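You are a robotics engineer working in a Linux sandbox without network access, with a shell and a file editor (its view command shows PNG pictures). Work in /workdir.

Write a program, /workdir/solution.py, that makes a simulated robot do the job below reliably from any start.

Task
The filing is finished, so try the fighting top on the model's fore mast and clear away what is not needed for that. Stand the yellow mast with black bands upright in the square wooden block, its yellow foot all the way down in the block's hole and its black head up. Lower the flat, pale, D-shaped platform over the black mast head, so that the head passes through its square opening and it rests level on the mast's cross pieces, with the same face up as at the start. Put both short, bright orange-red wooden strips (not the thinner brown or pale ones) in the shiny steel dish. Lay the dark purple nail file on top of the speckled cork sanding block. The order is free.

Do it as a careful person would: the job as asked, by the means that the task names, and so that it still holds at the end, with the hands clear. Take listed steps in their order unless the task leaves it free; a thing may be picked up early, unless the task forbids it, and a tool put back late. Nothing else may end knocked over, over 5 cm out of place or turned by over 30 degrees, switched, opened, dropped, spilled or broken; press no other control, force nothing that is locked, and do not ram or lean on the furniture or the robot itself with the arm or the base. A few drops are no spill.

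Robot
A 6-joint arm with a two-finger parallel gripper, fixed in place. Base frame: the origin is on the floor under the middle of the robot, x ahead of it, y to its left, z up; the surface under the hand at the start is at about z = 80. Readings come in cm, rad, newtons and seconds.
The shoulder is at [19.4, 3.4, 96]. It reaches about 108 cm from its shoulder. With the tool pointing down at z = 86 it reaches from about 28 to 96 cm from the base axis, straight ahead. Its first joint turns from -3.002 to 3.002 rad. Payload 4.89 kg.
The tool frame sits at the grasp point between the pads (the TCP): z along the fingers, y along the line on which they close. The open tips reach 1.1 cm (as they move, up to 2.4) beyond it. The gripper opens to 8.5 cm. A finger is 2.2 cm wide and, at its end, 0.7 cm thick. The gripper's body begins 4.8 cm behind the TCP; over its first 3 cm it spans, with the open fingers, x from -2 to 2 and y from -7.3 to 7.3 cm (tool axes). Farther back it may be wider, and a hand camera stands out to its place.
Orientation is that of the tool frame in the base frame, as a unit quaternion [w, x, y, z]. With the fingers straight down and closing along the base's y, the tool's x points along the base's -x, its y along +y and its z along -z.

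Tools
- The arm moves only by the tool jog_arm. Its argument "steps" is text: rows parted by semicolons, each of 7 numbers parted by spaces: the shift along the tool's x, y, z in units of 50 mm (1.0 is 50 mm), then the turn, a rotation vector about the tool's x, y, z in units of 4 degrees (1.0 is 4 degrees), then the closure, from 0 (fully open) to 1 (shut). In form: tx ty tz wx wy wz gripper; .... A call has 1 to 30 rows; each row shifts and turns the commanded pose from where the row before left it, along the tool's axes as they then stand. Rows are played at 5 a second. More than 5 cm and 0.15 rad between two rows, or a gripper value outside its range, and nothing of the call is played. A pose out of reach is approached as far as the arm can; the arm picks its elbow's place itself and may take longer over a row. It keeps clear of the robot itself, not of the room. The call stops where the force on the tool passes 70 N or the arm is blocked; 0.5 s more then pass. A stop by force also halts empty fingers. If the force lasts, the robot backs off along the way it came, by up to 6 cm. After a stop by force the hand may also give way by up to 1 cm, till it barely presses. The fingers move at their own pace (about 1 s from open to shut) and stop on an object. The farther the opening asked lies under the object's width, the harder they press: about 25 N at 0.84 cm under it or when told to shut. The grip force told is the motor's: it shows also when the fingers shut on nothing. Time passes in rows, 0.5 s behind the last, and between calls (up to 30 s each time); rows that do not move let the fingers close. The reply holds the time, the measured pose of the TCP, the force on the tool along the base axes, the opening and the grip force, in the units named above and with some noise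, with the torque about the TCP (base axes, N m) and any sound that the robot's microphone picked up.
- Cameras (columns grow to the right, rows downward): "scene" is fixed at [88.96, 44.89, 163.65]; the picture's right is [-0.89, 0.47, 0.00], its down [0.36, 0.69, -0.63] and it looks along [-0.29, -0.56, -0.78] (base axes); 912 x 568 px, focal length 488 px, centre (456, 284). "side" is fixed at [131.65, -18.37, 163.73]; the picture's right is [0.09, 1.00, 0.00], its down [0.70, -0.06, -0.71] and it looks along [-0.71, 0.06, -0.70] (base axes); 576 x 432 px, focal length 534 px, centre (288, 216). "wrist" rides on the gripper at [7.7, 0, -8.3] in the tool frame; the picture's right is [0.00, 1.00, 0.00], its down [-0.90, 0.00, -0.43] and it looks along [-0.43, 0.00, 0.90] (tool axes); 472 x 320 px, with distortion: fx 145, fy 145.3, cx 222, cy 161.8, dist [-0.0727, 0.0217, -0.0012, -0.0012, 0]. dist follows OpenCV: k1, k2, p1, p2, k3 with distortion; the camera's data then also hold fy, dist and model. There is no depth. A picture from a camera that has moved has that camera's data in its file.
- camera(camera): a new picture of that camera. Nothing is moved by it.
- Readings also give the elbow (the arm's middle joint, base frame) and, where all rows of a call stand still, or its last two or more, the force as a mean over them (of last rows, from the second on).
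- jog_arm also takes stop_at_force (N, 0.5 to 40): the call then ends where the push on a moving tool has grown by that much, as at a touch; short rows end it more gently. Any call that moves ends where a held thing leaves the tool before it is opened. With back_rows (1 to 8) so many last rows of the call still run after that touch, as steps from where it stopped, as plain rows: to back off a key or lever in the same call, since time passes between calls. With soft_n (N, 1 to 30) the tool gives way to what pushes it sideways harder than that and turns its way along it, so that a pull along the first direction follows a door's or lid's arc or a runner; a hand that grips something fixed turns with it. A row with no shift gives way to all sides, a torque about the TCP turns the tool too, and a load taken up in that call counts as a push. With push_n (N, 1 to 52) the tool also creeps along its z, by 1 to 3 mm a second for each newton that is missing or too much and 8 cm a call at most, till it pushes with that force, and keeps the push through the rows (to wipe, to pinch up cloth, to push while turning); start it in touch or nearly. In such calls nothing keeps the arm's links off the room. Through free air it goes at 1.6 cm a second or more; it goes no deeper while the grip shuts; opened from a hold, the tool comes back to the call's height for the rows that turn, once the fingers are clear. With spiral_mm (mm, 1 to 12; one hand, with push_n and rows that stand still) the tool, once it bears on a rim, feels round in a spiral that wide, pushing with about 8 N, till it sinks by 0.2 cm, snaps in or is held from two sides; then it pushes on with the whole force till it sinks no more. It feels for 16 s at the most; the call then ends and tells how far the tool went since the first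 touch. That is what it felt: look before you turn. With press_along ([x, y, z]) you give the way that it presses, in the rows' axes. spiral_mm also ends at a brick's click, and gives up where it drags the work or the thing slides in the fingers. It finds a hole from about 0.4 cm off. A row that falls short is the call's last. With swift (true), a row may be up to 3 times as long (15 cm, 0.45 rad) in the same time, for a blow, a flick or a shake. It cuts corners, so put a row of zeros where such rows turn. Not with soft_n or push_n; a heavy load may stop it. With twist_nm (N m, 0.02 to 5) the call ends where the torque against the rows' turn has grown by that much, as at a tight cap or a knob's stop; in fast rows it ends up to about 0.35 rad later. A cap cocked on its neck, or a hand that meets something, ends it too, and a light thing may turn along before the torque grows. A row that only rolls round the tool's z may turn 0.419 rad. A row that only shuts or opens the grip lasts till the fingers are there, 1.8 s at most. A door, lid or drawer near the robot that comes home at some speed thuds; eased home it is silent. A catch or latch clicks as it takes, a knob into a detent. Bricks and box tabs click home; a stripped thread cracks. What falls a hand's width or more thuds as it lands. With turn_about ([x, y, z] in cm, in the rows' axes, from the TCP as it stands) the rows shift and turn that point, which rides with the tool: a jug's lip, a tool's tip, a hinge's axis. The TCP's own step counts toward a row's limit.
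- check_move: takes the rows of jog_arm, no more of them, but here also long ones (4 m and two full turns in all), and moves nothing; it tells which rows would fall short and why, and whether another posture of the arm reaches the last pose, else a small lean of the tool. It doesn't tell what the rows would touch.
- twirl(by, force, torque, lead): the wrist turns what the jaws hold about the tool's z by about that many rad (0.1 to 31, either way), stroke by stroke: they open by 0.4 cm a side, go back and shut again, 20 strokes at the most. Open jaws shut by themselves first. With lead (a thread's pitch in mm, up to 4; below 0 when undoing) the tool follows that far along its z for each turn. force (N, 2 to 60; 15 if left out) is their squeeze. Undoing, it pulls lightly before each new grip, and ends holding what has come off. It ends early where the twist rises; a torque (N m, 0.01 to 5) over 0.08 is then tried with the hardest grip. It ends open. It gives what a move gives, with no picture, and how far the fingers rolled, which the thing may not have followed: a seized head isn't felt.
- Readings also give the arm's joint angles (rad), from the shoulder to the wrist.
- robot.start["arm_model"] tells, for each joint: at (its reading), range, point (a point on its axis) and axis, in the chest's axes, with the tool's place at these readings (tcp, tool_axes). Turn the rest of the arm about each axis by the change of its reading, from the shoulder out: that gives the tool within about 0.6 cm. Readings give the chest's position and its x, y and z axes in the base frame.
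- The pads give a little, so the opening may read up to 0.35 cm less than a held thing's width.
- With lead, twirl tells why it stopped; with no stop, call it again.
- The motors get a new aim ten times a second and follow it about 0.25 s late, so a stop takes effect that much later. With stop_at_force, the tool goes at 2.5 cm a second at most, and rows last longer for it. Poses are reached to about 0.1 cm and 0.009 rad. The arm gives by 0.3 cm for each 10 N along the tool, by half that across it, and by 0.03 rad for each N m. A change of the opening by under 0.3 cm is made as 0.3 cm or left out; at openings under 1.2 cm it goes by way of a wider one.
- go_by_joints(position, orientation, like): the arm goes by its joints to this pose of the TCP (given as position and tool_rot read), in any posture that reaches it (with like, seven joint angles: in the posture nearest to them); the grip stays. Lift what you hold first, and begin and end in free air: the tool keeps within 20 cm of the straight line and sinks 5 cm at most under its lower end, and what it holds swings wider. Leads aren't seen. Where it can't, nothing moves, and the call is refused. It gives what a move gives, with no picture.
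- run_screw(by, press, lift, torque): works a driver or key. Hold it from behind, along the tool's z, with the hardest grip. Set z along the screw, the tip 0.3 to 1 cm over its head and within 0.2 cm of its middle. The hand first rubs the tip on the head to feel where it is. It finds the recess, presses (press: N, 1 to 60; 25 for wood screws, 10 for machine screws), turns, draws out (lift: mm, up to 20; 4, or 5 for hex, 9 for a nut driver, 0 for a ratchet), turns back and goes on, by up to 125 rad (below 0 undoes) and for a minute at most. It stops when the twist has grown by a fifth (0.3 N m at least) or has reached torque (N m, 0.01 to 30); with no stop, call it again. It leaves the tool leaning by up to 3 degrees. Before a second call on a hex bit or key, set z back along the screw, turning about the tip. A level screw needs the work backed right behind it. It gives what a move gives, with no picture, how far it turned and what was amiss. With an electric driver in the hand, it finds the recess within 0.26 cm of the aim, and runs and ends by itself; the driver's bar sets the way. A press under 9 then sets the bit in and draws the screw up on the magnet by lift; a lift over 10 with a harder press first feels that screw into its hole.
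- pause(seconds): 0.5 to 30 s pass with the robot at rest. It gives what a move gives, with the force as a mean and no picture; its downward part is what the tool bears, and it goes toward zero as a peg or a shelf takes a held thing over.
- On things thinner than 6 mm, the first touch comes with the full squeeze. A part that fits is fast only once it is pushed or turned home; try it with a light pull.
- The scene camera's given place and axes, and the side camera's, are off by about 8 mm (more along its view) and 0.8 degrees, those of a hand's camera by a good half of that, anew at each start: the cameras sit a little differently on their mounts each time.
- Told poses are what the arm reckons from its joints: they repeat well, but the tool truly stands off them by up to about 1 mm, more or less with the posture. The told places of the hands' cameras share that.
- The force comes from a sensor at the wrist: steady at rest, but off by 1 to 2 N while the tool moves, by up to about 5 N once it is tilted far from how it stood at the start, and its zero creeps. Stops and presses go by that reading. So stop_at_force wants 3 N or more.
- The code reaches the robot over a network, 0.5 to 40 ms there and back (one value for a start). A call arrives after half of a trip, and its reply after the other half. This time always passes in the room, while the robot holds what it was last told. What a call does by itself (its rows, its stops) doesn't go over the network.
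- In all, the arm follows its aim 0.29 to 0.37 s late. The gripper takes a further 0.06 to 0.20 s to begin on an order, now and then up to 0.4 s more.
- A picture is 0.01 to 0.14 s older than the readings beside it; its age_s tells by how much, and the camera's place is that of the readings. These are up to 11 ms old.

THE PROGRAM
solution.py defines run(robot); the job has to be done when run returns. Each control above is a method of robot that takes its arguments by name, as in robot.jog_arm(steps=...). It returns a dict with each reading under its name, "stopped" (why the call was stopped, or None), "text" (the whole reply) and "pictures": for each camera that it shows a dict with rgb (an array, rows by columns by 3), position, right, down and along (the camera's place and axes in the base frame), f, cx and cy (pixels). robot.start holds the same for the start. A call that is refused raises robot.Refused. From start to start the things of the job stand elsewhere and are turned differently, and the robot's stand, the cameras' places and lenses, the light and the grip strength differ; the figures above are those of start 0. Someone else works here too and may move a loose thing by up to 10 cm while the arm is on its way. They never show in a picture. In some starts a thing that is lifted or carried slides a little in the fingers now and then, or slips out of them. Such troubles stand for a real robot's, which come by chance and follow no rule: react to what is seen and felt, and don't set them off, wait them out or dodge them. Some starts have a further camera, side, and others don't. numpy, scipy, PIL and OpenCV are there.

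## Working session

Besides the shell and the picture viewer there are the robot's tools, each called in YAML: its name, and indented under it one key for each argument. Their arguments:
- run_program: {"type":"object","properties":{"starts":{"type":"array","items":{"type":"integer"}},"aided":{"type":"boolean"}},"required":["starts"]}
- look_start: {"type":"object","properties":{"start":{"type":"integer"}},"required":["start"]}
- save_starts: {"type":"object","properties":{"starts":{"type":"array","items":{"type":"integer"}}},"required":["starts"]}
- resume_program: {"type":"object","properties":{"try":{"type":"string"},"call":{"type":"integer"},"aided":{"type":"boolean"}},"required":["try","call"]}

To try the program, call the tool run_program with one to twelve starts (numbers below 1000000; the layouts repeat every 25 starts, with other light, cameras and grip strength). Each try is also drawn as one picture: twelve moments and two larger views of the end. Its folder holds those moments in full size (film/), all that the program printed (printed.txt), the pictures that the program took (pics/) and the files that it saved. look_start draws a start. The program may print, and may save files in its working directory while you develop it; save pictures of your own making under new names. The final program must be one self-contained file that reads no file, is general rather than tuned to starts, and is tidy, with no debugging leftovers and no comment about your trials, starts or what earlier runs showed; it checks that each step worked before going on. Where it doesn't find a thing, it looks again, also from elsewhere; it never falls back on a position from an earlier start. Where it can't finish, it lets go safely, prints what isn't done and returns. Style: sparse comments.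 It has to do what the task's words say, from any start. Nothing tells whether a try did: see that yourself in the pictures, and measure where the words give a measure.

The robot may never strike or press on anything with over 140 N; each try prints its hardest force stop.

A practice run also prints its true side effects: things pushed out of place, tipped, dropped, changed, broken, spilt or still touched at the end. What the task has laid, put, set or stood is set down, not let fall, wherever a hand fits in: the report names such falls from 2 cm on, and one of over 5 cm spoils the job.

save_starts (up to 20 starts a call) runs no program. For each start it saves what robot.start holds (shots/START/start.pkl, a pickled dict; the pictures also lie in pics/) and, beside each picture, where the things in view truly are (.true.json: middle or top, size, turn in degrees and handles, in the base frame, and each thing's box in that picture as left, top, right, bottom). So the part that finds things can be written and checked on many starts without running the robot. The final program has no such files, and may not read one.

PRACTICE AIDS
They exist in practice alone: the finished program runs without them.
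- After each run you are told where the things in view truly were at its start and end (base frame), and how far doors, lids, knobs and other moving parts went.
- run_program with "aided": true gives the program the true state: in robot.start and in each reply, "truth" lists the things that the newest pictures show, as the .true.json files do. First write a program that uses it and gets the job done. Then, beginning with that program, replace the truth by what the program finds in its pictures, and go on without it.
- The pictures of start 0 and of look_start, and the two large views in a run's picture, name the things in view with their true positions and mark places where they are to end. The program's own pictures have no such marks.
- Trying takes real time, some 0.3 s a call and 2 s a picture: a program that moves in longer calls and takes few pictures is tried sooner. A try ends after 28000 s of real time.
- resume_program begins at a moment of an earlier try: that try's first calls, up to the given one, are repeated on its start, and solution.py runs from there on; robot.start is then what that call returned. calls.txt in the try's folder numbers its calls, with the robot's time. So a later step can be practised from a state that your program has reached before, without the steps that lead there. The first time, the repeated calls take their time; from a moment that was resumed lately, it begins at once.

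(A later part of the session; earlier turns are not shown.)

```bash
cd /workdir && cat src/c_see.py
```

```text
def ramp(x, zero, one):
    return np.clip((x - zero) / (one - zero), 0, 1)


def band(x, low, high, soft):
    return ramp(x, low - soft, low) * ramp(x, high + soft, high)


def blur(image, sigma):
    return cv2.GaussianBlur(image, (0, 0), sigma)


def speckle(light):
    """Fine contrast that has no direction, unlike wood grain and edges."""
    light = blur(light, 0.6)
    gx, gy = (cv2.Sobel(light - blur(light, 2.0), cv2.CV_32F, dx, 1 - dx) / 8 for dx in (1, 0))
    xx, yy, xy = (blur(product, 2.0) for product in (gx * gx, gy * gy, gx * gy))
    return np.sqrt(np.maximum((xx + yy) / 2 - np.hypot((xx - yy) / 2, xy), 0))


def ridges(image, size, shape=cv2.MORPH_ELLIPSE):
    """How far what is narrower than size, in pixels, stands out from its surroundings."""
    return cv2.morphologyEx(blur(image, 0.8), cv2.MORPH_TOPHAT, cv2.getStructuringElement(shape, (size, size)))


def pinkness(view):
    """Hardly changed by shade and glare; made up for where red is clipped and where the mat's green bleeds in."""
    bleed = ramp(blur(view.cue("green"), 2.5), 0, 0.15) * ramp(view.blue, 0.05, 0.1)
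    return view.red + view.blue + np.maximum(0.12 * ramp(view.rgb[..., 0], 248, 254), 0.07 * bleed)


# How well each pixel fits a material, 0 to 1. Colours are log ratios, counted from the bench's wood.
CUES = {
    "wood": lambda v: band(v.red, -0.05, 0.09, 0.05) * band(v.blue, -0.08, 0.05, 0.04) * ramp(v.light, -1.2, -0.9),
    "green": lambda v: ramp(v.red, -0.28, -0.42) * ramp(v.blue, 0.34, 0.27),
    "bare": lambda v: np.maximum(v.cue("wood"), v.cue("green")),
    "red": lambda v: ramp(v.red, 0.08, 0.27) * band(v.blue, -0.08, 0.16, 0.08),
    "purple": lambda v: ramp(np.minimum(v.red + 0.25, v.blue - 0.33), 0.04, 0.14),
    "yellow": lambda v: ramp(v.blue, -0.05, -0.14) * band(v.red, -0.08, 0.09, 0.06),
    "pale": lambda v: (band(pinkness(v), 0.088, 0.25, 0.04) * band(v.blue, 0.04, 0.18, 0.04) * ramp(v.light, -1.1, -0.8)
                       * ramp(ridges(pinkness(v), 35, cv2.MORPH_RECT), 0.025, 0.058)),
    "sliver": lambda v: (ramp(ridges(v.light + v.blue, 9), 0.04, 0.12) * ramp(ridges(v.red + v.blue, 17), 0.015, 0.04)
                         * ramp(v.red + v.blue, -0.1, -0.02)),
    "strip": lambda v: np.maximum(v.cue("red"), v.cue("sliver")),
    "steel": lambda v: np.maximum(band(v.blue, 0.14, 0.31, 0.07) * band(v.red, -0.25, -0.02, 0.07),
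                                  ramp(v.rgb.min(-1), 215, 235)),
    "dark": lambda v: ramp(v.light, -0.5, -1.2),
    "black": lambda v: ramp(v.light, -0.25, -0.55) * ramp(v.blue, 0.08, 0.2) * ramp(v.red, -0.44, -0.34),
    "cork": lambda v: (ramp(speckle(v.light), 0.003, 0.009) * band(blur(v.blue, 1.5), -0.13, -0.045, 0.04)
                       * band(blur(v.red, 1.5), -0.02, 0.08, 0.04)),
}


class View:
    """A picture and its camera. fix corrects the camera's told place and axes, in its own frame."""

    def __init__(self, picture, fix=np.zeros(6), wood=WOOD, hand=None):
        self.rgb = np.asarray(picture["rgb"], np.float32)
        self.told_p = np.array(picture["position"], float)
        self.told_R = Rotation.from_matrix(np.c_[picture["right"], picture["down"], picture["along"]]).as_matrix()
        self.focal = np.array([picture["f"], picture.get("fy", picture["f"])])
        self.middle = np.array([picture["cx"], picture["cy"]]) - 0.5
        self.dist = np.array(picture.get("dist", np.zeros(5)), float)
        self.hand = hand
        self.develop(fix, wood)

    def place(self, fix):
        self.p, self.R = self.told_p + self.told_R @ fix[:3], self.told_R @ rot(fix[3:])

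    def develop(self, fix, wood):
        self.place(fix)
        self.wood = wood
        red, green, blue = cv2.split(np.log(self.rgb + 8))
        self.red, self.blue = blur(red - green, 0.6) - float(wood[0]), blur(blue - green, 0.6) - float(wood[1])
        self.light = green - float(wood[2])
        self.cues = {}
        self.clear = np.pad(np.ones(np.subtract(green.shape, 4), np.float32), 2)
        if self.hand is not None:
            self.mask_hand(*self.hand)

    def mask_hand(self, p, R, width):
        tip, y = tip_reach(width), width / 2
        joint = min(y + 3.0, 6.9)
        parts = ([(1.15, y, tip), (1.15, y + 0.8, tip), (1.3, y, tip - 4.0), (1.3, y + 1.7, tip - 3.4)],
                 [(1.5, y, tip - 4.0), (1.6, joint - 1.4, tip - 3.7), (1.6, joint + 0.4, tip - 5.6),
                  (2.0, 0.6, -8.5), (2.0, 5.5, -8.5)],
                 [(1.4, -3.2, -4.8), (1.4, 3.2, -4.8), (2.0, -3.2, -8.0), (2.0, 3.2, -8.0)])
        for part, side in itertools.product(parts, (1, -1)):
            self.hide(p + np.concatenate([np.multiply(part, (front, side, 1)) for front in (1, -1)]) @ R.T)

    def hide(self, corners, margin=1):
        hull = cv2.convexHull(np.round(self.pixel(corners)).astype(np.int32))
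        cv2.fillConvexPoly(self.clear, hull, 0)
        cv2.polylines(self.clear, [hull], True, 0, 2 * margin)

    def cue(self, name):
        if name not in self.cues:
            how, _, rest = name.partition(" ")
            image = CUES[name](self) if not rest else 1 - self.cue(rest) if how == "not" else blur(self.cue(rest), 1.3)
            self.cues[name] = image.astype(np.float32)
        return self.cues[name]

    def distort(self, x, y):
        k1, k2, p1, p2, k3 = self.dist
        r = x * x + y * y
        gain = 1 + r * (k1 + r * (k2 + r * k3))
        return x * gain + 2 * p1 * x * y + p2 * (r + 2 * x * x), y * gain + p1 * (r + 2 * y * y) + 2 * p2 * x * y

    def pixel(self, points):
        q = (points - self.p) @ self.R
        flat = np.clip(q[..., :2] / np.maximum(q[..., 2:], 1e-3), -3, 3)
        return np.stack(self.distort(flat[..., 0], flat[..., 1]), -1) * self.focal + self.middle

    def on_plane(self, pixels, z):
        wanted = (pixels - self.middle) / self.focal
        flat = wanted.copy()
        for _ in range(12):
            flat += 0.9 * (wanted - np.stack(self.distort(flat[..., 0], flat[..., 1]), -1))
        rays = np.concatenate([flat, np.ones_like(flat[..., :1])], -1) @ self.R.T
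        return self.p + rays * (z - self.p[2]) / rays[..., 2:]

    def sample(self, image, points):
        """The image's values at points in the room, and whether the camera sees those points."""
        where = np.moveaxis(self.pixel(points), -1, 0)[::-1]
        return map_coordinates(image, where, order=1), map_coordinates(self.clear, where, order=0)


def grid(centre, half, pitch, yaw=0.0):
    """Points on a level plane, as rows (y) by columns (x)."""
    x, y = (pitch * np.arange(-round(h / pitch), round(h / pitch) + 1) for h in np.broadcast_to(half, 2))
    return centre + x[None, :, None] * heading(yaw) + y[:, None, None] * heading(yaw + np.pi / 2)


def chart(views, cue, points, unseen=0.0):
    """A cue at the points, taken mostly from the nearest camera that sees each."""
    total, weights = 1e-9 * unseen, 1e-9
    for view in views:
        value, seen = view.sample(view.cue(cue), points)
        weight = seen * (30 / np.linalg.norm(points - view.p, axis=-1)) ** 6
        total, weights = total + weight * value, weights + weight
    return (total / weights).astype(np.float32)


def patch(x0, x1, y0, y1, nx, ny, z=0.0):
    return np.array([(x, y, z) for x in np.linspace(x0, x1, nx) for y in np.linspace(y0, y1, ny)])


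def arc(radius, count=32, start=0.0, span=2 * np.pi):
    return np.array([radius * heading(start + span * k / count) for k in range(count)])


def bar(cue, length, width, inset, outset, sharp_ends=True):
    """A rectangle of one material with something else on each of its sides."""
    x, y, count = length / 2, width / 2, int(2 * length)
    left, middle, right = np.array_split(patch(inset - x, x - inset, inset - y, y - inset, count, 2 + int(width)), 3)
    sides = [patch(inset - x, x - inset, s * (y + outset), s * (y + outset), count, 1) for s in (1, -1)]
    ends = [patch(s * (x + outset), s * (x + outset + 0.4), -y / 2, y / 2, 2, 4) for s in (1, -1)]
    ends = ends if sharp_ends else [np.concatenate(sides + ends)]
    return [(cue, points) for points in (middle, left, right)] + [("not " + cue, points) for points in sides + ends]


def top_outline(grow):
    """The platform's edge: straight toward +x, rounded toward -x."""
    x, y = TOP[0] / 2 + grow, TOP[1] / 2 + grow
    angles = np.linspace(-1.45, 1.45, 22)
    bow = np.c_[-0.3 - (x - 0.3) * np.cos(angles) ** 0.6, y * np.sign(angles) * np.abs(np.sin(angles)) ** 0.8, 0 * angles]
    return np.concatenate([bow, patch(0, x - 0.3, -y, y, 5, 2), patch(x, x, -y, y, 1, 14)])


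def top_opening(grow):
    x, y = 1.42 + grow, 1.55 + grow
    return np.concatenate([patch(-x, x, -y, y, 6, 2), patch(-x, x, 0.8, 1.2, 2, 2), patch(-x, x, -1.2, -0.8, 2, 2)]) + (0.07, 0, 0)


def along_mast(stations, across, tilt=MAST_TILT):
    """Points on a lying mast, counted from its foot, in a frame at its grip with x toward the foot."""
    return np.array([((MAST_GRIP - s) * np.cos(tilt), y, (s - MAST_GRIP) * np.sin(tilt))
                     for s in stations for y in across])


class Shape:
    """Materials expected at points of a thing's own frame, whose origin is rise above what it lies on."""

    def __init__(self, rise, period, pitch, parts, enough, middle=0.0):
        self.rise, self.period, self.pitch, self.parts, self.enough = rise, period, pitch, parts, enough
        self.radius = max(np.linalg.norm(points, axis=1).max() for _, points in parts)
        self.span = np.abs(np.concatenate([points for _, points in parts]))[:, :2].max(0)
        self.middle = middle
        self.level_parts = [(cue, points) for cue, points in parts if abs(points[:, 2].mean()) < 1]

    def rate(self, view, poses, how="", unseen=0.5):
        """For each pose (x, y, z, yaw, slope), how well each part matches."""
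        (cos, level), (sin, rise) = (f(poses[:, 3:].T[..., None]) for f in (np.cos, np.sin))
        marks = []
        for cue, points in self.parts:
            x, y, z = points.T
            x, z = level * x - rise * z, rise * x + level * z
            room = poses[:, None, :3] + np.stack([cos * x - sin * y, sin * x + cos * y, z], -1)
            value, seen = view.sample(view.cue(how + cue), room)
            marks.append(((value * seen).sum(1) + unseen * 0.04 * len(points)) / (seen.sum(1) + 0.04 * len(points)))
        return np.array(marks)

    def refine(self, view, rough, unseen=0.3):
        """The best fit near a rough one; parts out of sight score as unseen."""
        pose, turn = np.array([*rough.p, rough.yaw, rough.slope]), bool(self.period) / self.radius
        moves = np.array(list(itertools.product((0, -1, 1), (0, -1, 1), [0], (0, -turn, turn), [0])))
        for step in np.repeat((0.3, 0.15, 0.07, 0.03), 4):
            poses = pose + step * moves
            pose = poses[self.blend(self.rate(view, poses, "soft "), self.parts).argmax()]
        return Thing(pose[:3], pose[3], self.rate(view, pose[None], "", unseen).min(), pose[4])

    def gauge(self, thing, first, second):
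        """A long thing seen in a first picture, at the height and slope at which it also fits a second."""
        rises = np.array(list(itertools.product(np.arange(-0.15, 5, 0.15), repeat=2)))
        a, b = (first.on_plane(first.pixel(thing.p + along * heading(thing.yaw)), thing.p[2] + rise[:, None])
                for along, rise in zip((-8, 8), rises.T))
        x, y, z = (b - a).T
        poses = np.c_[(a + b) / 2, np.arctan2(y, x), np.arctan2(z, np.hypot(x, y))]
        best = poses[(self.blend(self.rate(second, poses, "soft "), self.parts) - 0.005 * rises.sum(1)).argmax()]
        return self.refine(second, Thing(best[:3], best[3], 0, best[4]))

    @staticmethod
    def blend(marks, parts):
        return np.exp(np.average(np.log(marks + 0.05), 0, [len(points) ** 0.5 for _, points in parts]))

    def search(self, views, centre, reach, z, count, allowed=lambda points: True):
        """The best few poses within reach of a centre, as Things."""
        rim = int(self.radius / self.pitch) + 2
        points = grid(at_height(centre, z), reach + rim * self.pitch, self.pitch)
        charts = {cue: chart(views, cue, points, 0.4) for cue in {cue for cue, _ in self.level_parts}}
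        cue, own = self.parts[0]
        spread = max(self.pitch, np.linalg.norm(own, axis=1).min()) / self.pitch
        near = cv2.dilate(np.uint8(charts[cue] > 0.3), np.ones((2 * int(spread) + 1,) * 2))
        rows, columns = np.nonzero(near * allowed(points) * (np.linalg.norm(points - at_height(centre, z), axis=-1) < reach))
        flat = rows * points.shape[1] + columns
        best, yaws = np.zeros(len(flat)), np.zeros(len(flat))
        for yaw in np.arange(0, self.period or 1e-3, 2 * self.pitch / self.radius):
            marks, live = [], np.arange(len(flat))
            for cue, own in self.level_parts:
                shifts = np.round(own @ rot(yaw * UP).T / self.pitch).astype(int) @ (1, points.shape[1], 0)
                marks.append(charts[cue].ravel()[flat[live, None] + shifts].mean(1))
                keep = marks[-1] > 0.2
                marks, live = [mark[keep] for mark in marks], live[keep]
            if len(live):
                score = np.sqrt(self.blend(np.array(marks), self.level_parts) * np.min(marks, 0))
                better = score > best[live]
                best[live[better]], yaws[live[better]] = score[better], yaw
        spots, found = points[rows, columns], []
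        while len(found) < count and best.any():
            k = best.argmax()
            found.append(Thing(spots[k], yaws[k], best[k]))
            best[self.covers(found[-1], spots)] = 0
        return found

    def covers(self, thing, points):
        return np.all(np.abs((points - thing.p) @ rot(thing.yaw * UP))[..., :2] < self.span, -1)

    def settle(self, view, rough, unseen=0.3):
        """The best fit near a rough one, or near its half turn."""
        turned = Thing(rough.p + 2 * self.middle * heading(rough.yaw), rough.yaw + np.pi, 0)
        fits = [self.refine(view, thing, unseen) for thing in ([rough, turned] if self.period > np.pi else [rough])]
        return max(fits, key=lambda fit: fit.score)

    def find(self, view, centre, reach, z, count=3, unseen=0.3):
        """The sure matches in one picture, the best first."""
        fits = [self.settle(view, rough, unseen) for rough in self.search([view], centre, reach, z, count)]
        sure = []
        for fit in sorted(fits, key=lambda fit: -fit.score):
            if fit.score > self.enough and not any(self.covers(other, fit.p) for other in sure):
                sure.append(fit)
        return sure


class Thing(namedtuple("Thing", "p yaw score slope", defaults=[0.0])):
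    def axes(self):
        return rot(self.yaw * UP) @ rot([0, -self.slope, 0])


SHAPES = {
    "strip": Shape(0.2, np.pi, 0.2, bar("red", *STRIP, 0.19, 0.26), 0.6),
    "pale strip": Shape(0.25, np.pi, 0.2, bar("sliver", STRIP[0] - 0.2, 0.3, 0.12, 0.45), 0.69),
    "file": Shape(0.2, np.pi, 0.35, bar("purple", *FILE, 0.3, 0.25, False), 0.5),
    "laid file": Shape(CORK[2] + 0.2, np.pi, 0.35, bar("purple", *FILE, 0.3, 0.25, False)
                       + [("cork", np.concatenate([patch(-3, 3, s * 1.8, s * 2.4, 9, 3) for s in (1, -1)]))], 0.55),
    "cork": Shape(CORK[2], np.pi, 0.5, bar("cork", *CORK[:2], 0.25, 0.8), 0.62),
    "top": Shape(0.2, 2 * np.pi, 0.3, [
        ("pale", top_outline(-0.25)), ("pale", top_opening(0.25)),
        ("not pale", top_opening(-0.25)), ("not pale", top_outline(0.25))], 0.6),
    "dish": Shape(DISH[1], 0, 0.4, [("steel", np.concatenate([arc(3.6, 20), arc(2.3, 12), arc(1.0, 6)]))]
                  + [("steel", arc(DISH[0] - 0.4, 10, k * np.pi / 4, np.pi / 2)) for k in range(8)]
                  + [("not steel", arc(DISH[0] + 0.45, 48)), ("bare", arc(DISH[0] + 1.2))], 0.66),
    "block": Shape(BLOCK[1], 0, 0.2, [("dark", arc(0.35, 8))] + [
        ("wood", np.concatenate([arc(r, 5, k * np.pi / 2, np.pi / 2) for r in (1.3, 2.2, 3.2)])) for k in range(4)], 0.7),
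    "mast": Shape(MAST_RADIUS + MAST_GRIP * np.sin(MAST_TILT), 2 * np.pi, 0.35, [
        ("yellow", along_mast(np.r_[0.4, 1.4, 2.6, MAST_BANDS[0] + 1.2 + 2.4 * np.arange(-1, 7)], (-0.3, 0.3))),
        ("not yellow", along_mast(np.arange(1, 22, 1.5), (-0.85, 0.85))),
        ("not yellow", along_mast((-0.5, -0.8), (-0.3, 0.3))),
        ("black", along_mast(np.arange(26.6, 29, 0.4), (-0.15, 0.15)))], 0.62, MAST_GRIP - MAST_TREES / 2),
    "head": Shape(BLOCK[1] - HOLE[1] + MAST_LENGTH - 0.5, 0, 0.15, [
        ("black", arc(0.3, 8)), ("not black", arc(0.85, 16)), ("not black", arc(1.4, 16))], 0.8),
}


def count_strips(view, dish):
    """How many strips lie in the dish: by their red area, and one by one where they show a pale side."""
    floor = at_height(dish.p, BENCH + DISH_FLOOR + 0.3)
    points = grid(floor, DISH[0], 0.1)
    points = points[np.linalg.norm(points - floor, axis=-1) < DISH[0] - 1.05]
    redness = view.rgb[..., 0] - np.exp(view.wood[0] - 0.12) * view.rgb[..., 1]
    redness = view.sample(redness * (view.cue("red") > 0.05), points)[0]
    area = (redness > max(np.percentile(redness, 99) / 2, 5)).sum() * 0.1 ** 2 / (STRIP[0] * STRIP[1])
    return int(area > 0.5) + int(area > 1.6) + len(SHAPES["pale strip"].find(view, floor, 3.4, floor[2]))


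def strip_on_rim(view, dish):
    """The direction in which a strip sticks out over the dish's rim, or None."""
    ring = arc(DISH[0] - 0.15, 120)
    red = chart([view], "red", dish.p + ring)
    return unit(ring[red.argmax()]) if red.max() > 0.7 else None


def find_mat(views, centre):
    """The rectangle of the mat's size that holds the most green; its y axis points toward the centre."""
    best = Thing(centre, 0.0, 0.0)
    for yaw in np.radians(np.arange(0, 180, 2)):
        points = grid(at_height(centre, BENCH + MAT_THICK), 130, 1.0, yaw)
        share = cv2.blur(chart(views, "green", points, 0.3), MAT)
        if share.max() > best.score:
            best = Thing(points.reshape(-1, 3)[share.argmax()], yaw, share.max())
    return best._replace(yaw=best.yaw + np.pi * ((centre - best.p) @ heading(best.yaw + np.pi / 2) < 0))


def patch_shifts(first, second, half, slack, least):
    """Where square patches of one chart lie in another: (row, column) and shift (x, y), in cells."""
    (a, a_seen), (b, b_seen) = first, second
    rim = half + slack
    for row, column in itertools.product(range(rim, len(a) - rim, half), repeat=2):
        small, large = (np.s_[row - r:row + r + 1, column - r:column + r + 1] for r in (half, rim))
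        if not (a_seen[small].all() and b_seen[small].all()):
            continue
        match = cv2.matchTemplate(b[large], a[small], cv2.TM_CCOEFF_NORMED)
        _, peak, _, (x, y) = cv2.minMaxLoc(match)
        if peak < least or not (0 < x < 2 * slack and 0 < y < 2 * slack):
            continue
        m = match[y - 1:y + 2, x - 1:x + 2]
        skew = (m[0, 2] + m[2, 0] - m[0, 0] - m[2, 2]) / 4
        curve = np.array([[2 * peak - m[1, 0] - m[1, 2], skew], [skew, 2 * peak - m[0, 1] - m[2, 1]]])
        flat, sharp = np.linalg.eigvalsh(curve)
        if flat > 0.2 * sharp:
            slope = np.array([m[1, 2] - m[1, 0], m[2, 1] - m[0, 1]]) / 2
            yield (row, column), np.subtract((x, y), slack) + np.linalg.solve(curve, slope)


def calibrate(views, centre):
    """The hand camera's error of place and aim, from making its pictures of the mat agree; and the misfit left."""
    fix, misfit = np.zeros(6), np.inf
    for lines, half, slack, pitch in ((0, 4, 2.0, 0.2), (0, 3, 0.8, 0.1), (1, 2, 0.35, 0.07), (1, 2, 0.25, 0.07)):
        points, charts = grid(centre, 24, pitch), []
        for view in views:
            view.develop(fix, view.wood)
            view.clear = cv2.erode(view.clear, np.ones((7, 7) if fix.any() else (21, 21)))
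            image, seen = view.sample(view.light - blur(view.light, 3) if lines else view.red, points)
            seen = (seen > 0) & (np.linalg.norm(points - view.p, axis=-1) < (30 if lines else 45))
            if lines:
                seen &= view.sample(blur(view.red, 1), points)[0] < -0.33
            charts.append((image, seen))
        pairs = []
        for i, j in itertools.combinations(range(len(views)), 2):
            found = list(patch_shifts(charts[i], charts[j], int(half / pitch), int(slack / pitch), 0.5 if lines else 0.8))
            if found:
                here = np.array([points[cell] for cell, _ in found])
                there = here + pitch * np.array([(*shift, 0) for _, shift in found])
                pairs.append((views[i], views[i].pixel(here), views[j], views[j].pixel(there)))
        if sum(len(pair[1]) for pair in pairs) < 12:
            return fix, np.inf

        def errors(trial):
            for view in views:
                view.place(trial)
            gaps = [(a.on_plane(at_a, centre[2]) - b.on_plane(at_b, centre[2]))[:, :2].ravel() for a, at_a, b, at_b in pairs]
            return np.concatenate(gaps + [0.05 * trial[:3], 3 * trial[3:]])

        fit = least_squares(errors, fix, loss="soft_l1", f_scale=0.04 if lines else 0.1, x_scale=[1] * 3 + [0.02] * 3)
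        fix, misfit = fit.x, np.median(np.abs(fit.fun))
    return fix, misfit


def edge(view, points, normal, low, high, rising=True):
    """How far along the normal from a row of points the picture steps from dark to bright, and by how much."""
    offsets = np.arange(low - 0.25, high + 0.25, 0.01)
    where = np.moveaxis(view.pixel(points + offsets[:, None, None] * normal), -1, 0)[::-1]
    profile = map_coordinates(view.rgb[..., 1], where, order=3).mean(1)
    slope = gaussian_filter(profile, 4, order=1) * (1 if rising else -1)
    peak = 25 + slope[25:-25].argmax()
    near = np.s_[peak - 25:peak + 26]
    weight = np.maximum(slope[near] - 0.35 * slope[peak], 1e-9)
    return np.average(offsets[near], weights=weight), slope[near].sum() / profile[near].max()


def row(middle, way, half, count=9):
    return middle + np.linspace(-half, half, count)[:, None] * way


def square_block(view, block):
    """The block with its yaw, from its clearest top edge, and with the middle of its hole, from the hole's edges."""
    yaws = np.radians(np.arange(0, 360, 1.5))
    sides = np.array([row(block.p + BLOCK[0] / 2 * heading(yaw), heading(yaw + np.pi / 2), 3.2, 17) for yaw in yaws])
    out = np.array([heading(yaw) for yaw in yaws])[:, None]
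    step = view.sample(view.light, sides - 0.25 * out)[0] - view.sample(view.light, sides + 0.25 * out)[0]
    contrast = (np.abs(step.mean(1)) - step.std(1) / 2).clip(0).reshape(4, -1)
    best = contrast.sum(0).argmax()
    side = contrast[:, best].argmax() * contrast.shape[1] + best
    yaw, rising = yaws[side], step[side].mean() < 0
    for _ in range(2):
        out, along = heading(yaw), heading(yaw + np.pi / 2)
        right, left = (edge(view, row(block.p + BLOCK[0] / 2 * out + s * along, along, 1.2), out, -0.4, 0.4, rising)[0]
                       for s in (-2.0, 2.0))
        yaw += np.arctan2(right - left, 4.0)
    p = block.p
    for way in [heading(yaw + k * np.pi / 2) for k in (0, 1, 0, 1)]:
        ahead, behind = (edge(view, row(p, np.cross(UP, way), 0.3), s * way, 0.25, 0.95)[0] for s in (1, -1))
        p = p + way * (ahead - behind) / 2
    return Thing(p, yaw, block.score)


def band_shift(view, foot, axis, bands=MAST_BANDS):
    """How far the mast's black bands stand toward the head from where they are expected, and how clear they are."""
    shifts = np.arange(-1.15, 1.15, 0.02)
    side = unit(np.cross(axis, view.p - foot))
    front = foot + MAST_RADIUS * np.cross(side, axis)
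    stations = shifts[:, None, None, None] + np.reshape(bands, (-1, 1, 1)) + np.array([-0.4, 0, 0.4])[:, None]
    light = view.sample(view.light, front + stations[..., None] * axis + np.array([-0.15, 0.15])[:, None] * side)[0].mean(-1)
    depth = (np.minimum(light[..., 0], light[..., 2]) - light[..., 1]).clip(-0.1, 0.6).mean(1)
    depth = gaussian_filter(depth, 3)
    return shifts[depth.argmax()], depth.max()


def foot_on_block(view, guess, yaw, limit):
    """The middle of the mast's foot as it stands on the block, less than limit ahead of the guess."""
    ahead, left = heading(yaw), heading(yaw + np.pi / 2)
    foot = guess + ahead * edge(view, row(guess + MAST_RADIUS * ahead, left, 0.25), ahead, -2.6, limit)[0]
    for reach in (0.45, 0.25):
        face = row(foot + MAST_RADIUS * ahead + 1.2 * UP, UP, 0.5)
        (plus, _), (minus, _) = (edge(view, face, s * left, MAST_RADIUS - reach, MAST_RADIUS + reach) for s in (1, -1))
        foot = foot + left * (plus - minus) / 2
    front, contrast = edge(view, row(foot + MAST_RADIUS * ahead, left, 0.3), ahead, -0.3, 0.3)
    if contrast < 0.15 or not 0.9 < plus + minus < 1.45:
        raise Trouble("the mast's foot can't be made out")
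    return foot + front * ahead
```

```bash
cd /workdir && cat src/d_scout.py
```

```text
NAMES = {"strip": "orange strip", "file": "nail file", "top": "platform", "cork": "sanding block",
         "dish": "dish", "block": "wooden block", "mast": "mast"}

# Looks over the bench: along the mat, toward the robot, height, turn and pitch of the hand.
BENCH_LOOKS = ((36, 28, 22, 0, 0.25), (0, 26, 22, 0, 0.25), (-36, 26, 22, 0, 0.25), (-18, 2, 18, 0, 0), (8, -2, 18, 0, 0))
CLOSE_LOOKS = ([(along, 30, 15, 0, 0) for along in (46, 23, 0, -23, -46)]
               + [(along * way, toward, 14, 0, 0) for toward, way in ((8, 1), (-10, -1)) for along in (-22, 0, 22)])
MAT_LOOKS = ((0, 8, 13, -np.pi / 2, 0), (0, 8, 13, np.pi / 2, 0), (0, 8, 16, 0, 0.35))

# Room left for the machines at the back of the bench, beyond the mat's ends: along, toward the robot, height.
MACHINES = (((-56, -45), (-20, 3), (3, 25)), ((-76, -64), (4, 22), (3, 14)), ((41, 56), (-20, 5), (3, 17)))


def kind(name):
    return name.split()[-1]


def outline(length, width):
    return patch(-length / 2, length / 2, -width / 2, width / 2, 2 + int(length / 4), 2)


OUTLINES = {
    "strip": outline(*STRIP),
    "file": outline(*FILE),
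    "top": outline(*TOP),
    "mast": along_mast(np.linspace(0, MAST_LENGTH, 12), [0]),
    "upright": np.outer(np.linspace(0, MAST_LENGTH, 12), UP),
}

# The tops of the things that stand up from the bench.
TOPS = {
    "dish": arc(DISH[0]),
    "cork": grid(np.zeros(3), np.divide(CORK[:2], 2), 0.5).reshape(-1, 3),
    "block": grid(np.zeros(3), BLOCK[0] / 2, 0.76).reshape(-1, 3),
    "mast": along_mast(np.arange(0, MAST_LENGTH, 0.7), (-0.5, 0.5)),
}


class Load:
    """A held thing, with its origin and axes in the tool frame."""

    def __init__(self, name, origin, axes):
        self.name, self.origin, self.axes = name, origin, axes
        self.points = origin + OUTLINES[name] @ axes.T

    def pose(self, p, yaw):
        """The tool's pose that holds the thing level at p."""
        R = rot(yaw * UP) @ self.axes.T
        return p - R @ self.origin, R


class Scout:
    """Finds things with the hand camera."""

    def __init__(self, arm):
        self.arm = arm
        self.fix, self.wood = np.zeros(6), WOOD
        self.mat = None
        self.views, self.first_views = [], []
        self.known, self.fallen = {}, set()

    def shoot(self):
        arm = self.arm
        picture = arm.robot.camera(camera="wrist")["pictures"]["wrist"]
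        view = View(picture, self.fix, self.wood, (arm.true_p, arm.true_R, arm.width))
        if arm.load and arm.load.name in ("strip", "file", "top"):
            self.follow_load(view)
            view.hide(arm.true_p + arm.load.points @ arm.true_R.T, 6)
        return view

    def follow_load(self, view):
        """See whether a flat thing has shifted in the fingers."""
        arm, load = self.arm, self.arm.load
        axes = arm.true_R @ load.axes
        if axes[2, 2] > 0.998:
            shape = SHAPES[load.name]
            fit = shape.refine(view, Thing(arm.true_p + arm.true_R @ load.origin, bearing(axes[:, 0]), 0), 0.9)
            if fit.score > shape.enough:
                origin = arm.true_R.T @ (fit.p - arm.true_p)
                arm.load = Load(load.name, origin * (1, 0, 1), load.axes)

    def from_mat(self, p):
        return ((p - self.mat.p) @ rot(self.mat.yaw * UP))[..., :2]

    def on_mat(self, p, margin=0.0):
        return np.all(np.abs(self.from_mat(p)) < np.divide(MAT, 2) + margin, -1)

    def in_work_area(self, p):
        """On or near the mat, or on the bench before it."""
        along, toward = np.moveaxis(self.from_mat(p), -1, 0)
        return self.on_mat(p, 11) | ((8 < toward) & (toward < 58) & (np.abs(along) < np.where(toward > 24, 75, 62)))

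    def rest(self, name, thing):
        """The thing as it would lie on the bench or the mat."""
        return Thing(at_height(thing.p, BENCH + MAT_THICK * self.on_mat(thing.p) + SHAPES[name].rise), thing.yaw, thing.score)

    def intrusion(self, name, p, R, width):
        """How deep the hand would reach into the tall things, other than the one named."""
        tops = [thing.p + TOPS[other] @ thing.axes().T for other, thing in self.known.items() if other in TOPS and other != name]
        return max([0] + [-gap(points, hand_at(p, R, width)) for points in tops])

    def sweep(self, looks):
        views = []
        for along, toward, height, turn, pitch in looks:
            spot = self.mat.p + rot(self.mat.yaw * UP) @ (along, toward, height)
            R = facing(self.mat.yaw + np.pi / 2 + turn, pitch)
            with suppress(Blocked):
                self.arm.reach((self.arm.within_reach(spot + rise * UP, R), R) for rise in (0, 8, 16))
                views.append(self.shoot())
        return views

    def get_bearings(self):
        """Find the mat, look over the bench and calibrate the hand camera's place and colours."""
        arm, base = self.arm, self.arm.model.base
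        views = [View(picture) for name, picture in arm.robot.start["pictures"].items() if name != "wrist"]
        self.mat = find_mat(views, base)
        for swing in (-0.3, 0.3, -0.9, 0.9):
            if self.mat.score < 0.5:
                arm.travel(at_height(base + 55 * heading(swing), BENCH + 30), facing(swing + np.pi, 0.4))
                views.append(self.shoot())
                self.mat = find_mat(views, base)
        if self.mat.score < 0.4:
            raise Missing("the cutting mat was not found")
        boxes = [list(itertools.product(*(np.linspace(*span, 5) for span in box))) for box in MACHINES]
        arm.machines = self.mat.p + np.concatenate(boxes) @ rot(self.mat.yaw * UP).T
        self.views = self.sweep(BENCH_LOOKS)
        for shift in (0, -10, 10):
            self.views += self.sweep([(along + shift, *rest) for along, *rest in MAT_LOOKS])
            close = [view for view in self.views if self.on_mat(view.p)]
            self.fix, misfit = calibrate(close, self.mat.p + 4 * heading(self.mat.yaw + np.pi / 2))
            if misfit < 0.025:
                break
        border = grid(at_height(self.mat.p, BENCH) + 33 * heading(self.mat.yaw + np.pi / 2), (35, 6), 0.5, self.mat.yaw)
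        samples = []
        for view in self.views:
            view.develop(self.fix, np.zeros(3))
            (red, seen), (blue, _), (light, _) = (view.sample(image, border) for image in (view.red, view.blue, view.light))
            samples.append(np.stack([red, blue, light], -1)[seen > 0])
        self.wood = np.median(np.concatenate(samples), 0)
        for view in self.views:
            view.develop(self.fix, self.wood)
        self.first_views = self.views
        for name in TOPS:
            for lead in self.leads(name)[:1]:
                self.known[name] = lead

    def leads(self, name):
        """Where the pictures of the whole bench suggest a thing, the likeliest first."""
        shape, fits, leads = SHAPES[name], [], []
        middle = self.mat.p + 15 * heading(self.mat.yaw + np.pi / 2)
        for rough in shape.search(self.views, middle, 75, BENCH + shape.rise, 10, self.in_work_area):
            nearest = sorted(self.views, key=lambda view: apart(view.p, rough.p))[:3]
            fits += [shape.settle(view, self.rest(name, rough)) for view in nearest]
        for fit in sorted(fits, key=lambda fit: -fit.score):
            if fit.score > 0.25 and all(apart(fit.p, lead.p) > 6 for lead in leads):
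                leads.append(fit)
        return leads

    def look_at(self, name, thing, side=0.0):
        """A picture from a hand's length away; a long thing runs across it where there is room for that."""
        arm, shape = self.arm, SHAPES[name]
        p = thing.p + 1.5 * shape.middle * heading(thing.yaw)
        yaw = bearing(arm.model.base - p) + side
        if shape.period and shape.radius > 5:
            yaw += wrap(thing.yaw + np.pi / 2 - yaw, np.pi)
        if arm.closure and not arm.load:
            arm.open_to(JAW)
        options = itertools.product((0, 0.35, -0.3, 0.7), (11, 18), (0, 0.8, -0.8, 1.6, -1.6))
        turns = ((facing(yaw + turn, pitch), distance) for pitch, distance, turn in options)
        arm.reach((p - distance * R[:, 2], R) for R, distance in turns)
        return self.shoot()

    def sight(self, name, view, lead, wanted):
        """The best match near a lead, also one that shows only in part; None if there is none."""
        shape = SHAPES[name]
        glimpses = shape.find(view, lead.p, 14, lead.p[2], 4, shape.enough + 0.05)
        fits = [shape.refine(view, self.rest(name, fit)) for fit in glimpses if wanted(fit) and self.in_work_area(fit.p)]
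        return max(fits, key=lambda fit: fit.score - 0.01 * apart(fit.p, lead.p), default=None)

    def inspect(self, name, lead, wanted):
        """Look closely near a lead, and again where it shows off-centre or in part. Returns the thing and its picture."""
        lead = self.rest(name, lead)
        for _ in range(3):
            view = self.look_at(name, lead)
            lead, last = self.sight(name, view, lead, wanted), lead
            if not lead:
                break
            if lead.score > SHAPES[name].enough and apart(lead.p, last.p) < 4:
                if name in self.fallen and name in ("file", "mast"):
                    lead = SHAPES[name].gauge(lead, view, self.look_at(name, lead, np.pi))
                self.known[name] = square_block(view, lead) if name == "block" else lead
                return self.known[name], view
        return None

    def find_fallen_strip(self, place, dish):
        """Look at a place from all sides. A strip that shows a pale side is known by lying where nothing lay before."""
        def outside(strip):
            return apart(view.on_plane(view.pixel(strip.p), dish.p[2]), dish.p) > DISH[0] + 0.1

        def new(strip):
            before = chart(self.first_views, "sliver", grid(strip.p, (2.2, 0.4), 0.2, strip.yaw))
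            return outside(strip) and before.mean(1).max() < 0.35

        lead = self.rest("strip", Thing(place, 0.0, 0))
        for side in (0, 2.1, -2.1):
            with suppress(Blocked):
                view = self.look_at("strip", lead, side)
                for name, wanted in (("strip", outside), ("pale strip", new)):
                    strip = self.sight(name, view, lead, wanted)
                    if strip and strip.score > SHAPES[name].enough:
                        return name, strip, view
        return None

    def hunches(self, name, wanted):
        """Where to look for a thing: where it was last, then where old, new and closer pictures suggest."""
        if name in self.known and wanted(self.known[name]):
            yield self.known[name]
        for looks, count in (((), 2), (BENCH_LOOKS, 3), (CLOSE_LOOKS, 4)):
            self.views = self.sweep(looks) or self.views
            yield from itertools.islice(filter(wanted, self.leads(name)), count)

    def locate(self, name, wanted=lambda thing: True):
        """A thing and a close picture of it."""
        for lead in self.hunches(name, wanted):
            with suppress(Blocked):
                if found := self.inspect(name, lead, wanted):
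                    return found
        raise Missing(f"the {NAMES[kind(name)]} was not found")

    def confirm(self, name, thing):
        """The thing as seen from here, provided that it is still in its place."""
        fit = SHAPES[name].refine(self.shoot(), thing, 0.9)
        if fit.score < 0.45 or apart(fit.p, thing.p) > 1.2:
            raise Trouble(f"the {NAMES[kind(name)]} is not where it was")
        return fit

    def free_spots(self, size, yaw):
        """Places where a rectangle lies wholly on bare mat or bench, the nearest to the hand first."""
        points = grid(self.mat.p, 55, 0.5, yaw)
        bare = np.uint8(blur(chart(self.views, "bare", points), 1.0) > 0.7)
        along, toward = np.moveaxis(self.from_mat(points), -1, 0)
        bare[(np.abs(along) > MAT[0] / 2 + 5) | (toward > MAT[1] / 2 + 20) | (toward < -MAT[1] / 2)] = 0
        free = cv2.erode(bare, np.ones((int(2 * size[1]), int(2 * size[0]))))
        return sorted(points[::3, ::3][free[::3, ::3] > 0], key=lambda p: apart(p, self.arm.p))
```

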